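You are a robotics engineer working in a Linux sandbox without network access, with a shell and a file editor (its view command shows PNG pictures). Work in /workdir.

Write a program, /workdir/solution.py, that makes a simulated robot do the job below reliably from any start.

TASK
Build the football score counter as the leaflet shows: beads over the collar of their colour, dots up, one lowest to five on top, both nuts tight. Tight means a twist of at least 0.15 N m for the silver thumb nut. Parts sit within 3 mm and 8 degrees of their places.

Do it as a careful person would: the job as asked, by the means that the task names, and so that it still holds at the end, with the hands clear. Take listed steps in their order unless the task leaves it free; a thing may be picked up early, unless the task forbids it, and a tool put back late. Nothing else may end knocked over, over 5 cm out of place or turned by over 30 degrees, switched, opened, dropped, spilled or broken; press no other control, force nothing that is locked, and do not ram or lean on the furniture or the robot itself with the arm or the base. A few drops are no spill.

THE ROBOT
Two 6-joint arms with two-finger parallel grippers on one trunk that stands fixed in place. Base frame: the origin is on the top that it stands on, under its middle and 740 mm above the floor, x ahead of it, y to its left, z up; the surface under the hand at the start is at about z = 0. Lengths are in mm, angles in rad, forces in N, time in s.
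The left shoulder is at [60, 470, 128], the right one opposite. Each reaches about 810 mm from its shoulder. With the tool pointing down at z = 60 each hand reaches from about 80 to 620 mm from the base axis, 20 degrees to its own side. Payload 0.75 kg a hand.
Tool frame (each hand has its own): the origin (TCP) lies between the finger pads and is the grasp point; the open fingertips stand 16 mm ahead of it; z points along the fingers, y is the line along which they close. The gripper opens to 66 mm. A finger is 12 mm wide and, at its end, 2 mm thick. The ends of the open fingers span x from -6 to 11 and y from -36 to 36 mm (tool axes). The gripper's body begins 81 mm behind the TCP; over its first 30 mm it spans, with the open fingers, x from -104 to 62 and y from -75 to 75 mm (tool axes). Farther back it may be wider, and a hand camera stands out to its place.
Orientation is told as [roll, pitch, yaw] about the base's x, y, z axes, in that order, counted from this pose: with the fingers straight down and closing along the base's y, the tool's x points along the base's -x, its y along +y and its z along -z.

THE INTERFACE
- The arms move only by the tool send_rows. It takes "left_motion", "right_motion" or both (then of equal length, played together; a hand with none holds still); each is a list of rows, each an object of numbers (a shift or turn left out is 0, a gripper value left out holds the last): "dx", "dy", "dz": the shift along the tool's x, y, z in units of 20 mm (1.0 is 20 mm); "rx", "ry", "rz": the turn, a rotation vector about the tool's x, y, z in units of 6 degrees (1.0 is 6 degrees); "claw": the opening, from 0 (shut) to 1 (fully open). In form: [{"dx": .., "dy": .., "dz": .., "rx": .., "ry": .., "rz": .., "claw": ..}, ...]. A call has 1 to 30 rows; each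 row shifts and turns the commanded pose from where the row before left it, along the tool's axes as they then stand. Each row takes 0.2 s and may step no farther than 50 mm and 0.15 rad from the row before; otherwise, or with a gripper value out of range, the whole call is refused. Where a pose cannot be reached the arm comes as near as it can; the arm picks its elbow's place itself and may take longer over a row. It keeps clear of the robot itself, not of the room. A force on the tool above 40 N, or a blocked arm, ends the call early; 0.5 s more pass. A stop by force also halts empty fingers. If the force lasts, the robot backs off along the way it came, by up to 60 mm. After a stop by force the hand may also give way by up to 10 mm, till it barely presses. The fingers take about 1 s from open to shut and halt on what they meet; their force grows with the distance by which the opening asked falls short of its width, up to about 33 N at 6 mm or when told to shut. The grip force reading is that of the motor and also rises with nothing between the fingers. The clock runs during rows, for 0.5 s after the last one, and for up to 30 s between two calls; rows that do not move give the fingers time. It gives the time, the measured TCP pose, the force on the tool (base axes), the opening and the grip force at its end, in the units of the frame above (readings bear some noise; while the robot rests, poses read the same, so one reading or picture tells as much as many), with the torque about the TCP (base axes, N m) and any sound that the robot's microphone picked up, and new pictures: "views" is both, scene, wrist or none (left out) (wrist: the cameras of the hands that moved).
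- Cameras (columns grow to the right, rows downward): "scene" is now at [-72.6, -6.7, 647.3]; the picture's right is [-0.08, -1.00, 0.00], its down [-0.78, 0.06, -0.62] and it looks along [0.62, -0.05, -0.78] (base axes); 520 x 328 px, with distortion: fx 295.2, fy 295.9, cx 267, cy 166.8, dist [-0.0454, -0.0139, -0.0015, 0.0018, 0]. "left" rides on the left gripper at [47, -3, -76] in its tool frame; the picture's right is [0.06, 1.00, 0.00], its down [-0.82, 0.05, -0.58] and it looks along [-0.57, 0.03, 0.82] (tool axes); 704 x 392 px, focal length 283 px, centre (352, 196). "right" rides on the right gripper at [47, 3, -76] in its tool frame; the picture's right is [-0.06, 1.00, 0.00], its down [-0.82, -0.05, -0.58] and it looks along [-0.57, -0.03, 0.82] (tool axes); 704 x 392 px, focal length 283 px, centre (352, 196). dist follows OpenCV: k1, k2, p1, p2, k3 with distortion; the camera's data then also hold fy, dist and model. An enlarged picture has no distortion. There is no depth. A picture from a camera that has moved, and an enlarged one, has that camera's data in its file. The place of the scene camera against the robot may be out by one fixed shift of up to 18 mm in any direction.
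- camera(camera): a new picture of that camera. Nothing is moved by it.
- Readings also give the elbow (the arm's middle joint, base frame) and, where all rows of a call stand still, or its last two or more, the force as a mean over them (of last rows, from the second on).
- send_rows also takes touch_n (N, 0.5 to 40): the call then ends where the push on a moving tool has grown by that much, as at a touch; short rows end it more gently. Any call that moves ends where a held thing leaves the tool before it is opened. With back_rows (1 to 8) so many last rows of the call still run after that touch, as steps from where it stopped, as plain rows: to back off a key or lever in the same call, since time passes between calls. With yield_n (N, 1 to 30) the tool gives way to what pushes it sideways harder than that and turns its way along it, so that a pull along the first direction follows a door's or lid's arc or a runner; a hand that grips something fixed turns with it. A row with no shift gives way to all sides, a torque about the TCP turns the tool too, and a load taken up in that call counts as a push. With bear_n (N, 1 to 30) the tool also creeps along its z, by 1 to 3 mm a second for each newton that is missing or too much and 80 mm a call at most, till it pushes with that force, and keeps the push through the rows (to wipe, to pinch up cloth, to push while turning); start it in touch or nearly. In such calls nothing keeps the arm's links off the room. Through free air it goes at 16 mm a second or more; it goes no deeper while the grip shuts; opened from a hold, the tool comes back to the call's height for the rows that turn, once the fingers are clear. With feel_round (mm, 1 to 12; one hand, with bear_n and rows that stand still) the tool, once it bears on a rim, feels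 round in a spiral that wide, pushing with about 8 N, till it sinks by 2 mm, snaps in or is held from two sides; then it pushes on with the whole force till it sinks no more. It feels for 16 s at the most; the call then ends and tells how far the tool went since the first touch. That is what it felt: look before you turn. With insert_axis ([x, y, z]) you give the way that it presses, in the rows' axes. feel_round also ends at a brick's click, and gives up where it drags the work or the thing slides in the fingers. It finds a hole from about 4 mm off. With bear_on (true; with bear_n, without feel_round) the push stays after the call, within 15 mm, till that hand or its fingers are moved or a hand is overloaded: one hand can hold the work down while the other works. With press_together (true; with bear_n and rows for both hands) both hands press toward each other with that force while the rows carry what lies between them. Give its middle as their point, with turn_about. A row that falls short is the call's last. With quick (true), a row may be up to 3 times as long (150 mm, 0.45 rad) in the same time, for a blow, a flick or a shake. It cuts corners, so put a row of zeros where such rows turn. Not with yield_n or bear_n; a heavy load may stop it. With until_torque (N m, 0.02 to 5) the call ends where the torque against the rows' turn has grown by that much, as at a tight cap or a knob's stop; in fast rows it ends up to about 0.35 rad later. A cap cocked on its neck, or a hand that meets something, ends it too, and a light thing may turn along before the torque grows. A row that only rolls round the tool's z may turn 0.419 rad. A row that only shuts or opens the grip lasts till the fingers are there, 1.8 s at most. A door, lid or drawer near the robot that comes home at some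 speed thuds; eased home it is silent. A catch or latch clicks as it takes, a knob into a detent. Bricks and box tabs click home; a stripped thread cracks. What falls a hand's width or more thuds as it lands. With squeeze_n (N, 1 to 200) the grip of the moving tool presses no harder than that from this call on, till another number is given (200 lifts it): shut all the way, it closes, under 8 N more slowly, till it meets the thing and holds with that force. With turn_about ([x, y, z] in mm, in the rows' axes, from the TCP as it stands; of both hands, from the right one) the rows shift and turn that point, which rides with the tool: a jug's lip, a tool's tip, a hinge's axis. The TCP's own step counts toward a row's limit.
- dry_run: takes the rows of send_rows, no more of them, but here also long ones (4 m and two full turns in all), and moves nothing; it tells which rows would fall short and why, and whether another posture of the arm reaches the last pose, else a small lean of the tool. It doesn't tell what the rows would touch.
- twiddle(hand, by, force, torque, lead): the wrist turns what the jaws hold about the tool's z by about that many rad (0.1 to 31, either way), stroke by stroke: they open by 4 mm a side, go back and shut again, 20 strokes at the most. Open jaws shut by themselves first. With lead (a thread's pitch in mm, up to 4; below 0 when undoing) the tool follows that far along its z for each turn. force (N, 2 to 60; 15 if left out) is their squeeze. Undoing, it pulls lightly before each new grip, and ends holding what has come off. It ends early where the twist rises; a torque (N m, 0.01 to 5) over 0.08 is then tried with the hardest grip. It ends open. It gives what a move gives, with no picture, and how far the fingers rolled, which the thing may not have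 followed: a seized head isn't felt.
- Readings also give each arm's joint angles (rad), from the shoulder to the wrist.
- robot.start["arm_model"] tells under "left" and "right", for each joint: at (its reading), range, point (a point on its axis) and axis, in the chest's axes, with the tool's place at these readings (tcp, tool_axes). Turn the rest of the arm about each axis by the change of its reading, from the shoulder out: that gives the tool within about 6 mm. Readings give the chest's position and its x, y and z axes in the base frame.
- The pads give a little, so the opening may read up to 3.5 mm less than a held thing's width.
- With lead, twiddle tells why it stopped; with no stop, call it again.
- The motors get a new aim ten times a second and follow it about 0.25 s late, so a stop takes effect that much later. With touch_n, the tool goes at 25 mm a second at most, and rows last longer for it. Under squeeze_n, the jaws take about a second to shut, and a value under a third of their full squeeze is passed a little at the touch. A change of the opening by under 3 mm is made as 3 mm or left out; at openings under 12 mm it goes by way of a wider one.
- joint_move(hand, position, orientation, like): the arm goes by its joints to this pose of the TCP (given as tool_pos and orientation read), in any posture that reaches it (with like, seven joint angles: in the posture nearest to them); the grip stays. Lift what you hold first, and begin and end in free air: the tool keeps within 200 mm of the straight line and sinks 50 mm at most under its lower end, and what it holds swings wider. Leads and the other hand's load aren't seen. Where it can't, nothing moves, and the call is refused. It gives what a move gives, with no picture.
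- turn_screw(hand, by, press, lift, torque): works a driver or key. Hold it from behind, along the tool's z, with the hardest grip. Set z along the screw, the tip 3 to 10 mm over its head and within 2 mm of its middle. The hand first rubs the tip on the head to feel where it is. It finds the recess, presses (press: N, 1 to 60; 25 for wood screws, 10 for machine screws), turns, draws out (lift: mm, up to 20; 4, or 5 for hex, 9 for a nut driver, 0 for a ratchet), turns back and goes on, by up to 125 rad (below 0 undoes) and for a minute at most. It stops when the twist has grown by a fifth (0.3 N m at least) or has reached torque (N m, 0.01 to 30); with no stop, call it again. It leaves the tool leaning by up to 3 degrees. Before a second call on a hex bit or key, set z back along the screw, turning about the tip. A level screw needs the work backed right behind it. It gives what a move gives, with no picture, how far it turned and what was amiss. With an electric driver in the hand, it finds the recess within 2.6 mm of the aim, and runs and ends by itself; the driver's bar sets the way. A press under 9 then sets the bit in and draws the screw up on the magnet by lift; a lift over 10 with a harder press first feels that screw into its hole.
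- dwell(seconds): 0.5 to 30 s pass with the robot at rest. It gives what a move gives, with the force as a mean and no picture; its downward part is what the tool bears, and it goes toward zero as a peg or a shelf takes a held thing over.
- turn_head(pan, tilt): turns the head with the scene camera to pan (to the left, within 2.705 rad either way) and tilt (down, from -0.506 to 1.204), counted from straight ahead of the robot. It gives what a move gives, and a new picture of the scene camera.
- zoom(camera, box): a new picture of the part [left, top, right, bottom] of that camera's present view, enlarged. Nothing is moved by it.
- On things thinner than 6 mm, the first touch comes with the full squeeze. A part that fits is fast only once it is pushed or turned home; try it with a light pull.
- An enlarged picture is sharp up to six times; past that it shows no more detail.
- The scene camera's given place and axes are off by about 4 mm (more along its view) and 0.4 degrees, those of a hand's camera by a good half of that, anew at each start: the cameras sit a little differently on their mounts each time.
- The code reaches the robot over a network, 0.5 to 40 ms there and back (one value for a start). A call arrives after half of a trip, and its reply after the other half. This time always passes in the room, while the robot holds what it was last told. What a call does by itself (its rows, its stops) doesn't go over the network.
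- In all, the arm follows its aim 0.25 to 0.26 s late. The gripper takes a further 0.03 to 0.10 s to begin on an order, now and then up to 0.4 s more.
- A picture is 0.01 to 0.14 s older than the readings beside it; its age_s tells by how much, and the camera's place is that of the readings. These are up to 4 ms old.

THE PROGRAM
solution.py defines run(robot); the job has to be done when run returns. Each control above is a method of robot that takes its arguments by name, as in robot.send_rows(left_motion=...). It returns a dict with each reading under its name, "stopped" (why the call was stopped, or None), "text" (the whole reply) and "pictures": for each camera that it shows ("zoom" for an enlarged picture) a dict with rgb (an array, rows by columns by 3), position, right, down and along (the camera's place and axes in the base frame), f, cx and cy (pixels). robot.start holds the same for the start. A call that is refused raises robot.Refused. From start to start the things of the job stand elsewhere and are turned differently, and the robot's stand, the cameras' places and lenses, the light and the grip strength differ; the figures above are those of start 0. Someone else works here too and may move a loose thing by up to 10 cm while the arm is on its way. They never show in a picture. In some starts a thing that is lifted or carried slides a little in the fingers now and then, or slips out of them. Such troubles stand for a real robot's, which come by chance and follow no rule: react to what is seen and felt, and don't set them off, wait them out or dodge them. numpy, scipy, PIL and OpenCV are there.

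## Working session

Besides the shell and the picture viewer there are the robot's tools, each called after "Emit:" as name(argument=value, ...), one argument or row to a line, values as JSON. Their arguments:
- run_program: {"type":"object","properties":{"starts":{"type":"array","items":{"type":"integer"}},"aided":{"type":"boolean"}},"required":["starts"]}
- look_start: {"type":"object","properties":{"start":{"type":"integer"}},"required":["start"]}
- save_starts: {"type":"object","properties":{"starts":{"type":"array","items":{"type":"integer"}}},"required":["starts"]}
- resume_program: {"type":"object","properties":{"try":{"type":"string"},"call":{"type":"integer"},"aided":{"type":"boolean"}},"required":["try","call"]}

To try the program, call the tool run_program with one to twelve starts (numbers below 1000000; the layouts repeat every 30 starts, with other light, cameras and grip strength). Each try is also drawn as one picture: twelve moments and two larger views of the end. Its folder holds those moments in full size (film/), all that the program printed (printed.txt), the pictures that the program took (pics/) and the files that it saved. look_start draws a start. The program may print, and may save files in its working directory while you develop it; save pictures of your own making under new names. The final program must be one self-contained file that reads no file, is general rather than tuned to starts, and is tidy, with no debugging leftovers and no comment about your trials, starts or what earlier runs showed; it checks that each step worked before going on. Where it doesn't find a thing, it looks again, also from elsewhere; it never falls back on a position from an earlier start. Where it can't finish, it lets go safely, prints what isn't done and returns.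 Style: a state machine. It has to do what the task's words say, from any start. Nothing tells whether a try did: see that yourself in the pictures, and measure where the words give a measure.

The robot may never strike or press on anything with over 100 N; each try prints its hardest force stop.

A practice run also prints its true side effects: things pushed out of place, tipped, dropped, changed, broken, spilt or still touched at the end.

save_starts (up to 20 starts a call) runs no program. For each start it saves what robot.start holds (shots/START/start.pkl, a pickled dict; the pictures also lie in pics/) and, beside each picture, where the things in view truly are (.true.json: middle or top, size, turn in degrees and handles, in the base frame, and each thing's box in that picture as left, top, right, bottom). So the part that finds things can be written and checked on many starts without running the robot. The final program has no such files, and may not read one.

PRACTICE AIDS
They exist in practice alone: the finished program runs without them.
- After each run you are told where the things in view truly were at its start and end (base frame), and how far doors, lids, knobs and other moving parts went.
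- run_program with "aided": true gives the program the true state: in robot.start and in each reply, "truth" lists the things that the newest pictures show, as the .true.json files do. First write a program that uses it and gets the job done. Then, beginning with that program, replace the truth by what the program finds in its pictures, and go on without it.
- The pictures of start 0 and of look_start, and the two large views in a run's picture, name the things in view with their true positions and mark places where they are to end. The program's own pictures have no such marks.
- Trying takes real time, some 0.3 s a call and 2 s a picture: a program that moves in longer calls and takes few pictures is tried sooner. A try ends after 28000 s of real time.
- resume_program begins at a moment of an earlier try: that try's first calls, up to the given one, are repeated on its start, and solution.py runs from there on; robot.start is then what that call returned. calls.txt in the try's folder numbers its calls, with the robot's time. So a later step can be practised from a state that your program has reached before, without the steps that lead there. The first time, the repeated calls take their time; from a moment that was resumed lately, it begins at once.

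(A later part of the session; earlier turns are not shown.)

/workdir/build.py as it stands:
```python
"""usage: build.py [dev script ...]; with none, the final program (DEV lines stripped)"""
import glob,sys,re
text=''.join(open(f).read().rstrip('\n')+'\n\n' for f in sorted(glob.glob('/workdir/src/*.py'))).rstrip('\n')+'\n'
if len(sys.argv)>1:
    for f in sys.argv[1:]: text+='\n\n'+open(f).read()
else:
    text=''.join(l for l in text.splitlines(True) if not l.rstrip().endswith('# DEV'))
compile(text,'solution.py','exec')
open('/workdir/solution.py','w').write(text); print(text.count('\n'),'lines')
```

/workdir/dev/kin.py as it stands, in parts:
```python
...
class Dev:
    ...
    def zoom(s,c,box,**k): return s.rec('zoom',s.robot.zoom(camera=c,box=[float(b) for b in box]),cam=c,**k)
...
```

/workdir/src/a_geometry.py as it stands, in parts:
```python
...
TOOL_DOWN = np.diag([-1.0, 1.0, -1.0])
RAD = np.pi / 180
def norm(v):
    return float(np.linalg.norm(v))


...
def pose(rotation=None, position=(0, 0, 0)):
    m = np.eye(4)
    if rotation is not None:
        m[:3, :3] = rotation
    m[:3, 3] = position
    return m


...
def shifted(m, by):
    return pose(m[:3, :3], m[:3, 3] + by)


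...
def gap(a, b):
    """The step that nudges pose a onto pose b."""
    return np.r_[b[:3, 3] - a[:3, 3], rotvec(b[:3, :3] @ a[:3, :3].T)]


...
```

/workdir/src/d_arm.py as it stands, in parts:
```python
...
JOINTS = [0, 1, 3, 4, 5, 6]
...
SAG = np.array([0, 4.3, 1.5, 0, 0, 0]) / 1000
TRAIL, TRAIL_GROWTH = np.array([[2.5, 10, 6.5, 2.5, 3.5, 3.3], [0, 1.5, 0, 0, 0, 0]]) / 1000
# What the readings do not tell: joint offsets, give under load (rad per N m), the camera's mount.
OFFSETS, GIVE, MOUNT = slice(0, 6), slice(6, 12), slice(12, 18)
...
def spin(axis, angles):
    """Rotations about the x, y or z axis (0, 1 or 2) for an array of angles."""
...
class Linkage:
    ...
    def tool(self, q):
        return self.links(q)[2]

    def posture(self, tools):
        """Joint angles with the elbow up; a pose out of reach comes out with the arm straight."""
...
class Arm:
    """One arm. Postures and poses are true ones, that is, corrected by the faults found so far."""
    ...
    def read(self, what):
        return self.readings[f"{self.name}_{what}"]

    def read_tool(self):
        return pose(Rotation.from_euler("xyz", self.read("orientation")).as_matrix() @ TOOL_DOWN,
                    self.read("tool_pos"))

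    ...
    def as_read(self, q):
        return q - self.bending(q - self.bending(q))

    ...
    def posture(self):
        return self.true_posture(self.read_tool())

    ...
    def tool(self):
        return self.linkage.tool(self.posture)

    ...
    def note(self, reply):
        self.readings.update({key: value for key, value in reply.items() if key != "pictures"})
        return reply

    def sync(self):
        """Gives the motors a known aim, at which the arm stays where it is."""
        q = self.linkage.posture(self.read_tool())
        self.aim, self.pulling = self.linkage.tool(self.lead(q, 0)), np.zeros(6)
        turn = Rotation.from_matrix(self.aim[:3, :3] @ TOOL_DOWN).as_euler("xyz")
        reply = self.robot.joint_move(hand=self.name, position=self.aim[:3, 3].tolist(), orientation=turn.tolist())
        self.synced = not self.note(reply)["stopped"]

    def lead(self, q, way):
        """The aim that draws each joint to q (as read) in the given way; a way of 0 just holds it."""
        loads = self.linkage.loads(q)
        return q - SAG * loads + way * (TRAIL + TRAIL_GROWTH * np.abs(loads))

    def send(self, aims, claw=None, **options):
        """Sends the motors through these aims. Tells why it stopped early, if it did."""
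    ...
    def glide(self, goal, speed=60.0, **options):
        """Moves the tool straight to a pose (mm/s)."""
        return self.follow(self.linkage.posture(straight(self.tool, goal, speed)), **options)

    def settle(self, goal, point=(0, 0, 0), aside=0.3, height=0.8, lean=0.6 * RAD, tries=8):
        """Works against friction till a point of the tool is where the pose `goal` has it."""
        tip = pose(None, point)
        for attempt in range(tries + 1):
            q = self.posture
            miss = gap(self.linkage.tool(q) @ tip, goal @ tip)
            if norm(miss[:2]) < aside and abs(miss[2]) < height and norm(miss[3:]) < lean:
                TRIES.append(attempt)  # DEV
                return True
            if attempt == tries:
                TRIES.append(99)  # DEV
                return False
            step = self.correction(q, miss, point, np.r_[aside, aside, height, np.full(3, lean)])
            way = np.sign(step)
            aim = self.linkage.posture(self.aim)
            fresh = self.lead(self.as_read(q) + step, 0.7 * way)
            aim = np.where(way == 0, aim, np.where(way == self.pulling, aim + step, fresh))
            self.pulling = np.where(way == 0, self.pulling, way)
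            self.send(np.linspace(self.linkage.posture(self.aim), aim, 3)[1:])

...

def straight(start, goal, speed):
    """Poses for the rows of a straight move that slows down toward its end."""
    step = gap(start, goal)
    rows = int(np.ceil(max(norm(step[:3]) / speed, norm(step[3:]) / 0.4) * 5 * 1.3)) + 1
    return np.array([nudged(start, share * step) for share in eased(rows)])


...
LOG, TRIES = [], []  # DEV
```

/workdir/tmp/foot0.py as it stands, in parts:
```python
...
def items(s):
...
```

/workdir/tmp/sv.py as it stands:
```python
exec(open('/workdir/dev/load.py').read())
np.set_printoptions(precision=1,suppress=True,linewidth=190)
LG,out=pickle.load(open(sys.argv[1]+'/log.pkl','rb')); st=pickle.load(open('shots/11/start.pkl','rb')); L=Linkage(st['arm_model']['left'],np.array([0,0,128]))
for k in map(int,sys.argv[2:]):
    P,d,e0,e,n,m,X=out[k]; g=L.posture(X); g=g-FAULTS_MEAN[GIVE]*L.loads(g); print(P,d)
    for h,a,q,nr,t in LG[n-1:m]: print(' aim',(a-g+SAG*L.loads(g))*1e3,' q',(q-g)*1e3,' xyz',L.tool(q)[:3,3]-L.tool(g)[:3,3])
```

View /workdir/tmp/m.png

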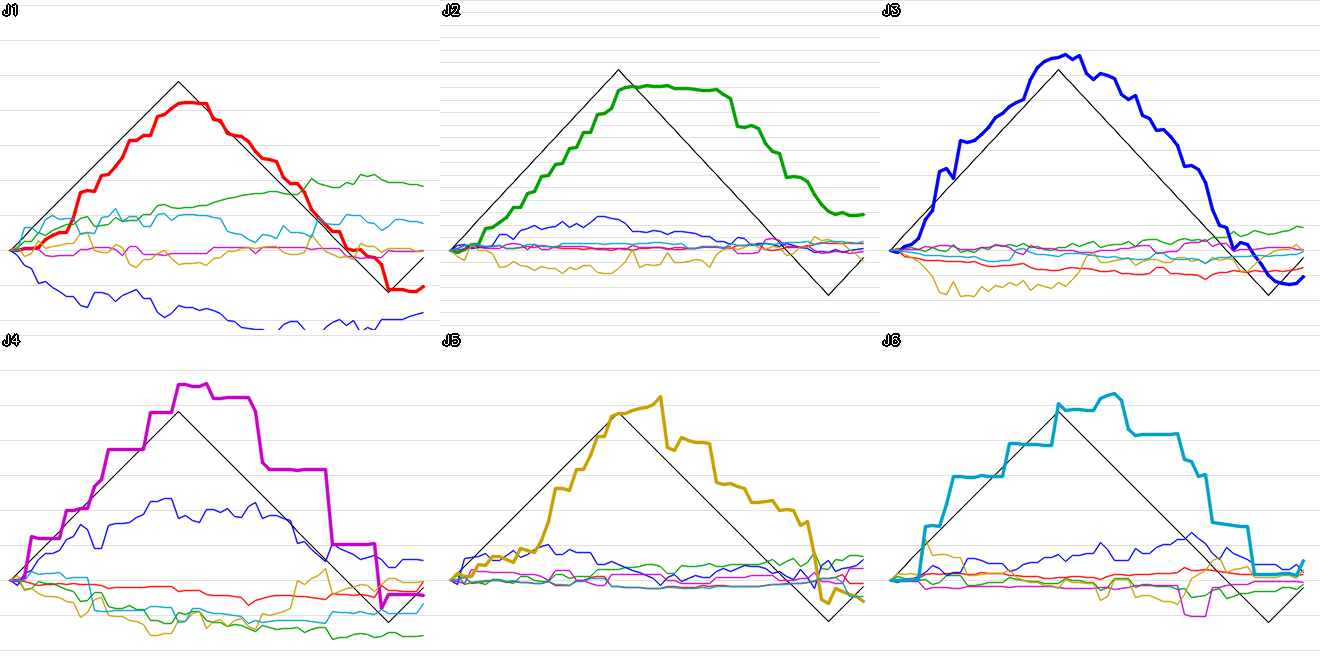

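```bash
cd /workdir && python - <<'E'
s=open('src/d_arm.py').read()
a=s.index('    def settle(self'); b=s.index('def straight(')
s=s[:a]+'''    def settle(self, goal, point=(0, 0, 0), aside=0.5, height=1.2, lean=0.8 * RAD, tries=8):
        """Works against friction till a point of the tool is where the pose `goal` has it."""
        tip, bias = pose(None, point), np.zeros(6)
        for attempt in range(tries + 1):
            q = self.posture
            miss = gap(self.linkage.tool(q) @ tip, goal @ tip)
            if norm(miss[:2]) < aside and abs(miss[2]) < height and norm(miss[3:]) < lean:
                TRIES.append(attempt)  # DEV
                return True
            if attempt == tries:
                TRIES.append(99)  # DEV
                return False
            step = self.correction(q, miss, point, np.r_[aside, aside, height, np.full(3, lean)])
            way, wanted, aim = np.sign(step), self.as_read(q) + step, self.linkage.posture(self.aim)
            drawn = np.where(way == self.pulling, aim + 0.9 * step, self.lead(wanted, 0.7 * way))
            # A wrist joint sticks and then jumps to near its aim, so it is given a run-up.
            aim = np.where(way == 0, aim, np.where(WRIST, wanted + 0.001 * way + bias, drawn))
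            run_up = aim - WRIST * way * (np.abs(step) < 0.012) * 0.018
            self.pulling = np.where(way == 0, self.pulling, way)
            self.send(np.array([run_up, run_up, aim]))
            bias += 0.3 * WRIST * np.abs(way) * (q + step - self.posture)

    def correction(self, q, miss, point, allowed):
        """A joint step that mends the miss with as few joints as will do."""
        jacobian, miss = self.linkage.jacobian(q, point) / allowed[:, None], miss / allowed
        damping = 0.03 ** -2 / max(1.0, norm(miss)) ** 2
        best = (np.inf, None)
        for used in map(np.array, list(itertools.product((False, True), repeat=6))[1:]):
            step, part = np.zeros(6), jacobian[:, used]
            step[used] = np.linalg.solve(part.T @ part + damping * np.eye(used.sum()), part.T @ miss)
            cost = np.sum((miss - jacobian @ step) ** 2) + damping * step @ step + used @ JOINT_COST
            if cost < best[0]:
                best = (cost, step)
        return best[1]


'''+s[b:]
s=s.replace('''TRAIL, TRAIL_GROWTH = np.array([[2.5, 10, 6.5, 2.5, 3.5, 3.3], [0, 1.5, 0, 0, 0, 0]]) / 1000
''','''TRAIL, TRAIL_GROWTH = np.array([[2.5, 10, 7.5, 2.5, 3.5, 3.3], [0, 1.8, 0, 0, 0, 0]]) / 1000
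WRIST = np.arange(6) >= 3
JOINT_COST = np.array([0.5, 0.6, 0.6, 0.4, 0.4, 0.1])    # how much uncertainty moving each joint brings
''')
open('src/d_arm.py','w').write(s)
E
cat > dev/exp1.py <<'E'
import pickle
def run(robot):
    np.set_printoptions(precision=1,suppress=True,linewidth=170)
    rd={k:v for k,v in robot.start.items() if k!='pictures'}
    A=Arm(robot,'left',rd); B=Arm(robot,'right',rd); L=A.linkage
    A.sync(); B.sync()
    A.glide(pose(spin(2,-.3)@TOOL_DOWN,[300,300,260]),120); B.glide(pose(spin(2,.2)@TOOL_DOWN,[280,-430,250]),120)
    out=[]
    for P in([200,330,140],[420,330,140],[330,200,280],[300,100,260],[320,55,235]):
        X=pose(spin(2,-.8)@TOOL_DOWN,P); A.glide(X,120)
        for d in([0,0,0],[25,10,0],[0,0,-15],[-8,0,0],[-17,-10,15],[0,1,0],[1,0,0]):
            X=shifted(X,d); A.glide(X,40); e0=gap(A.tool,X); n=len(LOG); A.settle(X); e=gap(A.tool,X); out.append((P,d,e0,e,n,len(LOG),X))
    print(TRIES); print('first miss rms',np.sqrt(np.mean([o[2]**2 for o in out],0))*[1,1,1,1e3,1e3,1e3])
    pickle.dump((LOG,out),open('log.pkl','wb'))
    robot.camera(camera='scene'); robot.zoom(camera='scene',box=[130,20,390,184])
E
python build.py dev/exp1.py
```

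```text
606 lines
```

Emit:
run_program(
  starts=[11],
)

```text
start 11: the program ran to its end; ended at 242 s after 199 calls; force stops 0; side effects: none; picture: runs/014_start11/film.png
truly, at the start (base frame, mm): score counter foot middle [260.0, 20.0, 94.0], turned -90.0 degrees; red number one bead middle [225.0, 137.0, 17.0], turned -124.0 degrees; red number two bead middle [290.0, 335.0, 17.0], turned 53.0 degrees; red number three bead middle [425.0, 209.0, 9.0], turned 6.0 degrees; red number four bead middle [290.0, 170.0, 17.0], turned -166.0 degrees; red number five bead middle [191.0, 237.0, 17.0], turned 93.0 degrees; blue number one bead middle [346.0, -293.0, 17.0], turned 49.0 degrees; blue number two bead middle [321.0, -72.0, 14.0], turned -44.0 degrees; blue number three bead middle [386.0, -223.0, 14.0], turned -148.0 degrees; blue number four bead middle [212.0, -81.0, 17.0], turned 170.0 degrees; blue number five bead middle [233.0, -174.0, 17.0], turned -65.0 degrees; counter end bar middle [345.0, 230.0, 23.0], turned -90.0 degrees; silver thumb nut middle [385.0, 120.0, 10.0], turned -81.0 degrees; silver thumb nut middle [280.0, -282.0, 18.0], turned 169.0 degrees; blue bead board middle [280.0, -190.0, 4.0], turned -90.0 degrees; score counter leaflet middle [560.0, -52.0, 133.0], turned -87.0 degrees
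truly, at the end (base frame, mm): score counter foot middle [260.0, 20.0, 94.0], turned -90.0 degrees; red number one bead middle [225.0, 137.0, 17.0], turned -124.0 degrees; red number two bead middle [290.0, 335.0, 17.0], turned 53.0 degrees; red number three bead middle [425.0, 209.0, 9.0], turned 6.0 degrees; red number four bead middle [290.0, 170.0, 17.0], turned -166.0 degrees; red number five bead middle [191.0, 237.0, 17.0], turned 93.0 degrees; blue number one bead middle [346.0, -293.0, 17.0], turned 49.0 degrees; blue number two bead middle [321.0, -72.0, 14.0], turned -44.0 degrees; blue number three bead middle [386.0, -223.0, 14.0], turned -148.0 degrees; blue number four bead middle [212.0, -81.0, 17.0], turned 170.0 degrees; blue number five bead middle [233.0, -174.0, 17.0], turned -65.0 degrees; counter end bar middle [345.0, 230.0, 23.0], turned -90.0 degrees; silver thumb nut middle [385.0, 120.0, 10.0], turned -81.0 degrees; silver thumb nut middle [280.0, -282.0, 18.0], turned 169.0 degrees; table football ball middle [339.0, -419.0, 22.0], turned 55.0 degrees; small ball dish middle [339.0, -419.0, 10.0], turned -125.0 degrees
[4, 3, 1, 99, 99, 1, 0, 99, 99, 2, 99, 99, 1, 0, 0, 6, 7, 2, 5, 99, 0, 3, 6, 1, 6, 2, 6, 0, 2, 4, 99, 99, 3, 99, 99]
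first miss rms [1.  0.6 1.7 4.3 3.6 3.3]
```

```bash
cd /workdir && python tmp/sv.py runs/014_start11 3 7 10 30
```

```text
[200, 330, 140] [-8, 0, 0]
 aim [ -2.  -10.6   5.9   2.    2.7  -2.6]  q [ 3.6  4.3 -0.2  2.2 -4.7  8.9]  xyz [ 1.5  0.3 -0.8]
 aim [ -2.  -14.4   5.9  -4.8   1.   -2.6]  q [-3.9 -4.3  1.6  2.8 -4.8 -7.9]  xyz [ 0.2 -0.5  0.5]
 aim [ -2.  -14.4   5.9  -4.8   0.   -2.6]  q [-1.4 -5.2  2.3 -5.1 -7.9 -2.7]  xyz [-0.1 -1.5  0.5]
 aim [ -2.  -14.4   5.9   0.5   0.6  -2.6]  q [-0.1 -5.8  3.6 -2.6 -4.9 -1.3]  xyz [-0.4 -0.3  0.2]
 aim [ -2.  -14.4   5.9   0.4   0.6  -2.6]  q [ 2.6 -4.6  5.2 -2.4 -4.7  1.4]  xyz [-0.4  0.5 -0.5]
 aim [ -2.  -14.4  -2.1   0.4   0.6  -2.6]  q [ 3.  -5.   5.1 -2.4 -4.2  1.8]  xyz [-0.4  0.6 -0.4]
 aim [ -2.  -14.4  -4.2   0.4   0.6  -2.6]  q [-2.4 -5.   4.1  3.1 -3.7 -7.4]  xyz [-0.3  0.4 -0.1]
 aim [ -2.  -14.4  -4.2   0.4  -3.6  -2.6]  q [ -6.6  -6.3   1.6   2.8  -3.9 -11.5]  xyz [-0.3 -0.8  0.9]
 aim [-0.8  7.7 -4.2  0.4 -3.6 -2.9]  q [-4.3  3.   0.5  2.2 -5.9 -6.1]  xyz [ 0.5 -1.  -0.7]
[420, 330, 140] [0, 0, 0]
 aim [ 2.  15.4 -6.1  2.   2.7  2.6]  q [-2.1 -6.1  4.  -2.5  0.4  1.5]  xyz [-1.7 -0.7  1.2]
 aim [ 5.  18.5 -6.1  2.  -6.9  2.6]  q [-0.3  2.9 -5.7 -0.7  2.6  2.8]  xyz [ 0.9 -0.6  0.6]
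 aim [ 5.  18.5 -6.1  2.   6.1  2.6]  q [-0.6  3.  -5.8  2.6 -0.   1.7]  xyz [ 1.6 -0.3  0.6]
 aim [ 5.  18.5 -6.1  2.   8.5  2.6]  q [ 2.2  4.2 -8.5  2.1  5.  -2.4]  xyz [1.7 0.7 0.9]
 aim [-2.8 18.5  1.2  2.   8.5  2.6]  q [-3.8  4.  -7.7  2.4  9.8 -3.4]  xyz [-0.2 -1.   0.7]
 aim [ 0.5 18.5  1.2  2.   8.5  2.6]  q [-3.8  4.  -4.3  1.9  7.7 -1.2]  xyz [-0.7 -0.9 -0.3]
 aim [ 3.1 18.5  1.2  2.   5.3  2.6]  q [-0.7  4.3 -3.6  5.5  7.3  0.9]  xyz [-0.1  0.9 -0.6]
 aim [  3.1  18.5 -10.7   0.4   5.3   2.6]  q [-1.2  4.9 -8.4  6.2  3.4  2.2]  xyz [1.8 0.1 0.6]
 aim [  3.1  18.5 -10.7  -0.2  12.4   2.6]  q [ -0.8   5.9 -12.8   3.3  10.4   1.4]  xyz [ 1.5 -0.2  1.5]
[420, 330, 140] [-8, 0, 0]
 aim [ -2.  -15.6   5.9  -2.   -2.9  -2.6]  q [-3.8  5.9 -3.3  3.5  3.1  0.2]  xyz [ 0.  -0.9 -1.4]
 aim [  0.1 -18.9   5.9  -2.   -2.9  -2.6]  q [-3.7 -4.2  4.5  2.7 -0.8 -6.5]  xyz [-1.4 -0.5  0.4]
 aim [  2.3 -18.9   5.9  -2.   -7.5  -2.6]  q [-1.2 -6.6  4.9  3.6 -1.6 -6.3]  xyz [-1.   0.6  1.2]
 aim [ 2.3 10.6  5.9 -2.  -9.7 -2.6]  q [ 0.2 -6.   5.2 -2.6 -5.2 -1.2]  xyz [-0.6 -0.2  0.9]
 aim [  2.3  12.8   5.9   0.6 -10.8  -2.6]  q [  0.7  -4.9   4.6  -3.  -11.   -2.6]  xyz [ 0.7 -0.5  0.7]
 aim [ 2.3 12.8  5.9  0.6 -7.  -2.6]  q [  1.   -3.6   5.9  -0.2 -12.7  -3.1]  xyz [ 0.9  0.1 -0.2]
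 aim [ 2.3 12.8  5.9 -2.2 -7.1  2.3]  q [  0.8  -3.2   5.9   4.4 -19.8  -2.8]  xyz [ 2.5  0.4 -0.3]
 aim [ 2.3 12.8  5.9 -3.7 -3.8  2.3]  q [ 1.  -3.2  6.3  3.9 -7.7 -1.3]  xyz [ 0.1  1.2 -0.5]
 aim [ 2.3 12.8  5.9 -5.7 -6.6  2.3]  q [ 1.  -2.4  5.7 -1.3 -2.1  2.4]  xyz [-1.1  0.6 -0.7]
[320, 55, 235] [0, 0, -15]
 aim [  2.  -18.    6.   -2.   -3.   -2.6]  q [-3.1 -1.9  7.2  1.  -5.3 -5.8]  xyz [-1.1 -0.7 -1.2]
 aim [  4.5 -18.   -0.2  -2.   -3.    0.7]  q [-0.9 -4.8  6.7 -1.3 -6.3 -7.1]  xyz [-0.6 -0.3  0.4]
 aim [  4.5 -18.   -0.2   3.2  -3.    2. ]  q [  0.8  -7.1   6.5   1.5 -10.5   1.2]  xyz [ 0.9 -0.   1.6]
 aim [  4.5 -18.   16.5  -2.7  -3.    2. ]  q [  0.6  -9.5  30.7   6.6 -19.4   3. ]  xyz [ 0.7  1.9 -4.4]
 aim [  4.5 -18.   11.3  -4.9 -14.8   2. ]  q [  1.1  -8.2  28.3  -0.5 -31.4   2.2]  xyz [ 1.4 -1.1 -4.2]
 aim [  4.5 -18.   -1.2  -6.5  -8.2   2. ]  q [  2.3 -10.3  10.5  -1.  -21.8   3.3]  xyz [ 1.9 -1.   2.1]
 aim [-1.3 10.2 -1.2 -6.5 -2.2  2. ]  q [ 0.9 -8.7  2.1 -5.5 -7.5  6. ]  xyz [-0.3 -0.6  3.7]
 aim [-1.3 17.2 -1.2 -4.4  5.1  0.9]  q [ 0.9 -4.9  4.4 -7.  -4.7  9.6]  xyz [-0.8 -0.4  1.1]
 aim [-1.3 19.4 -1.2 -3.   5.1 -1.6]  q [-0.2 -2.   3.3 -3.3 -1.9  2.2]  xyz [-0.7 -0.2  0. ]
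```

```bash
cd /workdir && cat > dev/exp1.py <<'E'
import pickle,os
def run(robot):
    np.set_printoptions(precision=1,suppress=True,linewidth=190)
    rd={k:v for k,v in robot.start.items() if k!='pictures'}
    A=Arm(robot,'left',rd); L=A.linkage
    A.sync()
    A.glide(pose(spin(2,-.6)@TOOL_DOWN,[320,200,260]),120); A.glide(pose(spin(2,-.8)@TOOL_DOWN,[260,290,200]),80)
    q=L.posture(A.read_tool()); a=A.lead(q,0)
    def jm(X):
        A.note(robot.joint_move(hand='left',position=X[:3,3].tolist(),orientation=Rotation.from_matrix(X[:3,:3]@TOOL_DOWN).as_euler('xyz').tolist())); A.aim=X
    d=np.array([.02,.05,.035,.025,.025,.025])
    def zero(k): A.note(robot.send_rows(left_motion=[{},{}]))
    def tiny(k): A.send(np.array([a+1e-5,a]))
    def back(k): A.send(np.array([a+d,a+d,a+d*.6,a+d*.3,a]))
    def jback(k): jm(L.tool(a+d)); jm(L.tool(a))
    def jsame(k): jm(L.tool(a))
    def slow(k): A.send(a+d*np.r_[1,1,np.linspace(1,0,10)][:,None])
    for f in(tiny,zero,back,zero,jback,jsame,slow):
        o=[]
        for k in range(10): f(k); o.append(L.posture(A.read_tool()))
        o=np.array(o); P=L.tool(o)[:,:3,3]; o=(o-q)*1e3
        print(f.__name__,'mean',o.mean(0),'sd',o.std(0),'xyz sd',P.std(0)); print('   J1',o[:,0],'J5',o[:,4],'\n   J6',o[:,5])
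E
python build.py dev/exp1.py
```

```text
613 lines
```

Emit:
run_program(
  starts=[11],
)

```text
start 11: the program ran to its end; ended at 103 s after 83 calls; force stops 0; side effects: none; picture: runs/015_start11/film.png
truly, at the start (base frame, mm): score counter foot middle [260.0, 20.0, 94.0], turned -90.0 degrees; red number one bead middle [225.0, 137.0, 17.0], turned -124.0 degrees; red number two bead middle [290.0, 335.0, 17.0], turned 53.0 degrees; red number three bead middle [425.0, 209.0, 9.0], turned 6.0 degrees; red number four bead middle [290.0, 170.0, 17.0], turned -166.0 degrees; red number five bead middle [191.0, 237.0, 17.0], turned 93.0 degrees; blue number one bead middle [346.0, -293.0, 17.0], turned 49.0 degrees; blue number two bead middle [321.0, -72.0, 14.0], turned -44.0 degrees; blue number three bead middle [386.0, -223.0, 14.0], turned -148.0 degrees; blue number four bead middle [212.0, -81.0, 17.0], turned 170.0 degrees; blue number five bead middle [233.0, -174.0, 17.0], turned -65.0 degrees; counter end bar middle [345.0, 230.0, 23.0], turned -90.0 degrees; silver thumb nut middle [385.0, 120.0, 10.0], turned -81.0 degrees; silver thumb nut middle [280.0, -282.0, 18.0], turned 169.0 degrees; blue bead board middle [280.0, -190.0, 4.0], turned -90.0 degrees; score counter leaflet middle [560.0, -52.0, 133.0], turned -87.0 degrees
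truly, at the end (base frame, mm): score counter foot middle [260.0, 20.0, 94.0], turned -90.0 degrees; red number one bead middle [225.0, 137.0, 17.0], turned -124.0 degrees; red number two bead middle [290.0, 335.0, 17.0], turned 53.0 degrees; red number three bead middle [425.0, 209.0, 9.0], turned 6.0 degrees; red number four bead middle [290.0, 170.0, 17.0], turned -166.0 degrees; red number five bead middle [191.0, 237.0, 17.0], turned 93.0 degrees; blue number one bead middle [346.0, -293.0, 17.0], turned 49.0 degrees; blue number two bead middle [321.0, -72.0, 14.0], turned -44.0 degrees; blue number three bead middle [386.0, -223.0, 14.0], turned -148.0 degrees; blue number four bead middle [212.0, -81.0, 17.0], turned 170.0 degrees; blue number five bead middle [233.0, -174.0, 17.0], turned -65.0 degrees; counter end bar middle [345.0, 230.0, 23.0], turned -90.0 degrees; silver thumb nut middle [385.0, 120.0, 10.0], turned -81.0 degrees; silver thumb nut middle [280.0, -282.0, 18.0], turned 169.0 degrees; red bead board middle [280.0, 230.0, 8.0], turned -90.0 degrees; blue bead board middle [280.0, -190.0, 4.0], turned -90.0 degrees
tiny mean [ 3.1 -3.   2.2 -1.3 -3.1  4.2] sd [0.  0.  0.3 0.  0.3 0. ] xyz sd [0.  0.  0.1]
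   J1 [3.1 3.1 3.1 3.1 3.1 3.1 3.1 3.1 3.1 3.1] J5 [-3.7 -3.3 -3.3 -3.3 -3.  -3.  -3.  -2.7 -2.7 -2.7] 
   J6 [4.2 4.2 4.2 4.2 4.2 4.2 4.2 4.2 4.2 4.2]
zero mean [ 3.  -3.4  1.5 -0.9 -2.6  3.6] sd [0.2 0.3 0.2 0.5 0.4 0.6] xyz sd [0.1 0.  0.1]
   J1 [3.1 3.1 3.1 3.1 3.1 2.4 3.2 3.2 3.2 3.2] J5 [-2.3 -2.3 -2.3 -2.3 -2.  -3.  -3.  -3.  -3.  -2.7] 
   J6 [4.2 4.2 4.2 4.2 4.2 2.4 3.2 3.2 3.2 3.2]
back mean [ 0.9 14.1  7.5  1.9  6.   1.6] sd [3.  2.3 1.8 1.4 3.1 2.6] xyz sd [0.6 0.6 0.7]
   J1 [ 3.7  2.8 -5.1 -3.7  3.6  2.9  1.3  0.8  3.2 -0.4] J5 [ 8.3  1.1  1.4  9.2  6.9 10.1  4.7  6.8  3.3  8.5] 
   J6 [ 3.7  2.8 -3.4 -1.8  5.3  4.7  0.8  0.7  2.2  1.4]
zero mean [-2.4 10.7  2.4  3.4  6.8  0.1] sd [0.8 1.4 1.2 0.8 1.1 0.7] xyz sd [0.2 0.3 0.7]
   J1 [-1.1 -2.6 -1.8 -1.3 -1.5 -3.2 -2.9 -3.1 -3.1 -3. ] J5 [8.3 7.6 6.8 7.8 7.5 6.5 7.1 5.9 6.6 4.3] 
   J6 [ 0.7 -0.9 -0.   0.5  0.2 -1.6  0.7  0.5  0.5  0.6]
jback mean [ 1.9 16.3  8.4  4.8  5.8  2.9] sd [0.7 1.8 2.1 1.  2.9 1.5] xyz sd [0.1 0.1 0.2]
   J1 [2.1 1.6 2.3 2.5 0.8 1.8 1.6 2.4 3.2 0.9] J5 [ 0.4  6.4  3.9  7.4  6.4  7.6  6.8  6.4 10.9  1.6] 
   J6 [5.6 3.1 3.8 1.2 0.3 3.3 3.1 3.9 3.9 1.2]
jsame mean [-1.2 11.9  5.2  3.3  3.  -0.3] sd [0.5 1.1 1.6 3.2 0.4 0.8] xyz sd [0.2 0.6 0.7]
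   J1 [-1.7 -2.  -1.9 -1.4 -1.6 -0.5 -0.5 -0.7 -1.  -1. ] J5 [2.7 3.3 2.4 3.4 3.5 2.7 3.6 2.4 2.7 3.3] 
   J6 [-2.4 -0.7 -0.6 -0.  -0.3  0.5  0.5  0.3 -0.  -0. ]
slow mean [ 1.7 15.   6.4  1.8  5.8  2.5] sd [1.3 2.1 2.5 1.4 2.2 1.9] xyz sd [0.4 0.4 0.4]
   J1 [ 1.7 -1.1  1.3  3.   0.3  2.5  1.9  3.6  1.5  2.2] J5 [2.4 3.5 6.  5.9 2.9 5.2 7.5 7.6 9.6 7.5] 
   J6 [ 2.4  0.5  5.   2.8 -0.   1.6  5.7  2.7  0.3  4.2]
```

```bash
cd /workdir && cat > dev/exp1.py <<'E'
import pickle,os
def run(robot):
    np.set_printoptions(precision=1,suppress=True,linewidth=190)
    rd={k:v for k,v in robot.start.items() if k!='pictures'}
    A=Arm(robot,'left',rd); L=A.linkage
    A.sync()
    A.glide(pose(spin(2,-.6)@TOOL_DOWN,[320,200,260]),120)
    def jm(a):
        X=L.tool(a)
        A.note(robot.joint_move(hand='left',position=X[:3,3].tolist(),orientation=Rotation.from_matrix(X[:3,:3]@TOOL_DOWN).as_euler('xyz').tolist())); A.aim=X
    res={}; J=[]
    for P in([300,130,230],[330,60,230],[260,290,200]):
        X=pose(spin(2,-.8)@TOOL_DOWN,P); A.glide(shifted(X,[0,0,20]),100)
        q=A.as_read(L.posture(X)); dn=A.as_read(L.posture(shifted(X,[0,0,-6])))-q
        way=np.where(np.abs(dn)>1e-3,np.sign(dn),1); d=-way*np.array([.015,.06,.04,.02,.025,.02]); a=A.lead(q,way)
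        for k in range(3):
            jm(a+d); jm(a); e=gap(A.tool,X); a=a+np.linalg.solve(L.jacobian(q,[0,0,0]),e*[1,1,1,.5,.5,.5]); print('ilc',e*[1,1,1,1e3,1e3,1e3])
        for mode in('jm','rows1','rows3')*3:
            jm(a+d); jm(a); res.setdefault('hover',[]).append(gap(A.tool,X)); J.append((np.array(rd['left_joint angles'])[JOINTS]*L.signs-q,L.posture(A.read_tool())-q))
            if mode=='jm': jm(a+dn)
            else: n=6 if mode=='rows1' else 2; A.send(np.linspace(a,a+dn,n+1)[1:])
            res.setdefault(mode,[]).append(gap(A.tool,shifted(X,[0,0,-6])))
        print('sd joint readings',np.std(J[-9:],0)*1e3)
    for k,v in res.items(): print(k,np.sqrt(np.mean(np.square(v),0))*[1,1,1,1e3,1e3,1e3])
    print(rd['time_s'])
E
python build.py dev/exp1.py
```

```text
616 lines
```

Emit:
run_program(
  starts=[11],
)

```text
start 11: the program ran to its end; ended at 101 s after 104 calls; force stops 0; side effects: none; picture: runs/016_start11/film.png
truly, at the start (base frame, mm): score counter foot middle [260.0, 20.0, 94.0], turned -90.0 degrees; red number one bead middle [225.0, 137.0, 17.0], turned -124.0 degrees; red number two bead middle [290.0, 335.0, 17.0], turned 53.0 degrees; red number three bead middle [425.0, 209.0, 9.0], turned 6.0 degrees; red number four bead middle [290.0, 170.0, 17.0], turned -166.0 degrees; red number five bead middle [191.0, 237.0, 17.0], turned 93.0 degrees; blue number one bead middle [346.0, -293.0, 17.0], turned 49.0 degrees; blue number two bead middle [321.0, -72.0, 14.0], turned -44.0 degrees; blue number three bead middle [386.0, -223.0, 14.0], turned -148.0 degrees; blue number four bead middle [212.0, -81.0, 17.0], turned 170.0 degrees; blue number five bead middle [233.0, -174.0, 17.0], turned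 -65.0 degrees; counter end bar middle [345.0, 230.0, 23.0], turned -90.0 degrees; silver thumb nut middle [385.0, 120.0, 10.0], turned -81.0 degrees; silver thumb nut middle [280.0, -282.0, 18.0], turned 169.0 degrees; blue bead board middle [280.0, -190.0, 4.0], turned -90.0 degrees; score counter leaflet middle [560.0, -52.0, 133.0], turned -87.0 degrees
truly, at the end (base frame, mm): score counter foot middle [260.0, 20.0, 94.0], turned -90.0 degrees; red number one bead middle [225.0, 137.0, 17.0], turned -124.0 degrees; red number two bead middle [290.0, 335.0, 17.0], turned 53.0 degrees; red number three bead middle [425.0, 209.0, 9.0], turned 6.0 degrees; red number four bead middle [290.0, 170.0, 17.0], turned -166.0 degrees; red number five bead middle [191.0, 237.0, 17.0], turned 93.0 degrees; blue number one bead middle [346.0, -293.0, 17.0], turned 49.0 degrees; blue number two bead middle [321.0, -72.0, 14.0], turned -44.0 degrees; blue number three bead middle [386.0, -223.0, 14.0], turned -148.0 degrees; blue number four bead middle [212.0, -81.0, 17.0], turned 170.0 degrees; blue number five bead middle [233.0, -174.0, 17.0], turned -65.0 degrees; counter end bar middle [345.0, 230.0, 23.0], turned -90.0 degrees; silver thumb nut middle [385.0, 120.0, 10.0], turned -81.0 degrees; silver thumb nut middle [280.0, -282.0, 18.0], turned 169.0 degrees; red bead board middle [280.0, 230.0, 8.0], turned -90.0 degrees; blue bead board middle [280.0, -190.0, 4.0], turned -90.0 degrees
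ilc [ 0.6 -0.1 -0.4  2.5 -4.2 -1.9]
ilc [ 0.   0.2 -0.3 -2.4  3.6 -1.9]
ilc [-0.2  0.  -0.5  1.1  0.  -2.9]
sd joint readings [[1.9 2.4 2.6 2.6 2.5 2.1]
 [1.7 2.  2.1 2.4 2.1 2. ]]
ilc [ 0.7  0.1 -2.3  1.4  2.4 -2.9]
ilc [ 0.1 -0.3  0.1  5.6  0.8 -0.9]
ilc [-0.3 -0.4  0.4 -4.3 -1.9  1.1]
sd joint readings [[1.  3.1 5.3 2.2 5.1 2. ]
 [0.9 3.6 6.1 1.9 5.5 1.9]]
ilc [ 0.8 -0.3 -0.6  1.4  2.4 -1. ]
ilc [-0.3  0.2  0.4  1.4  2.3  1. ]
ilc [ 0.1 -0.3  0.5 -0.7 -2.7  5. ]
sd joint readings [[2.  0.5 0.9 1.9 2.2 2. ]
 [1.4 1.2 1.4 1.7 2.3 2. ]]
hover [0.2 0.3 0.3 2.4 2.1 3.7]
jm [0.4 0.7 0.6 2.3 2.5 4.4]
rows1 [0.8 1.  1.  4.3 3.8 3.8]
rows3 [0.6 0.7 1.  2.8 3.  3.7]
100.6
```

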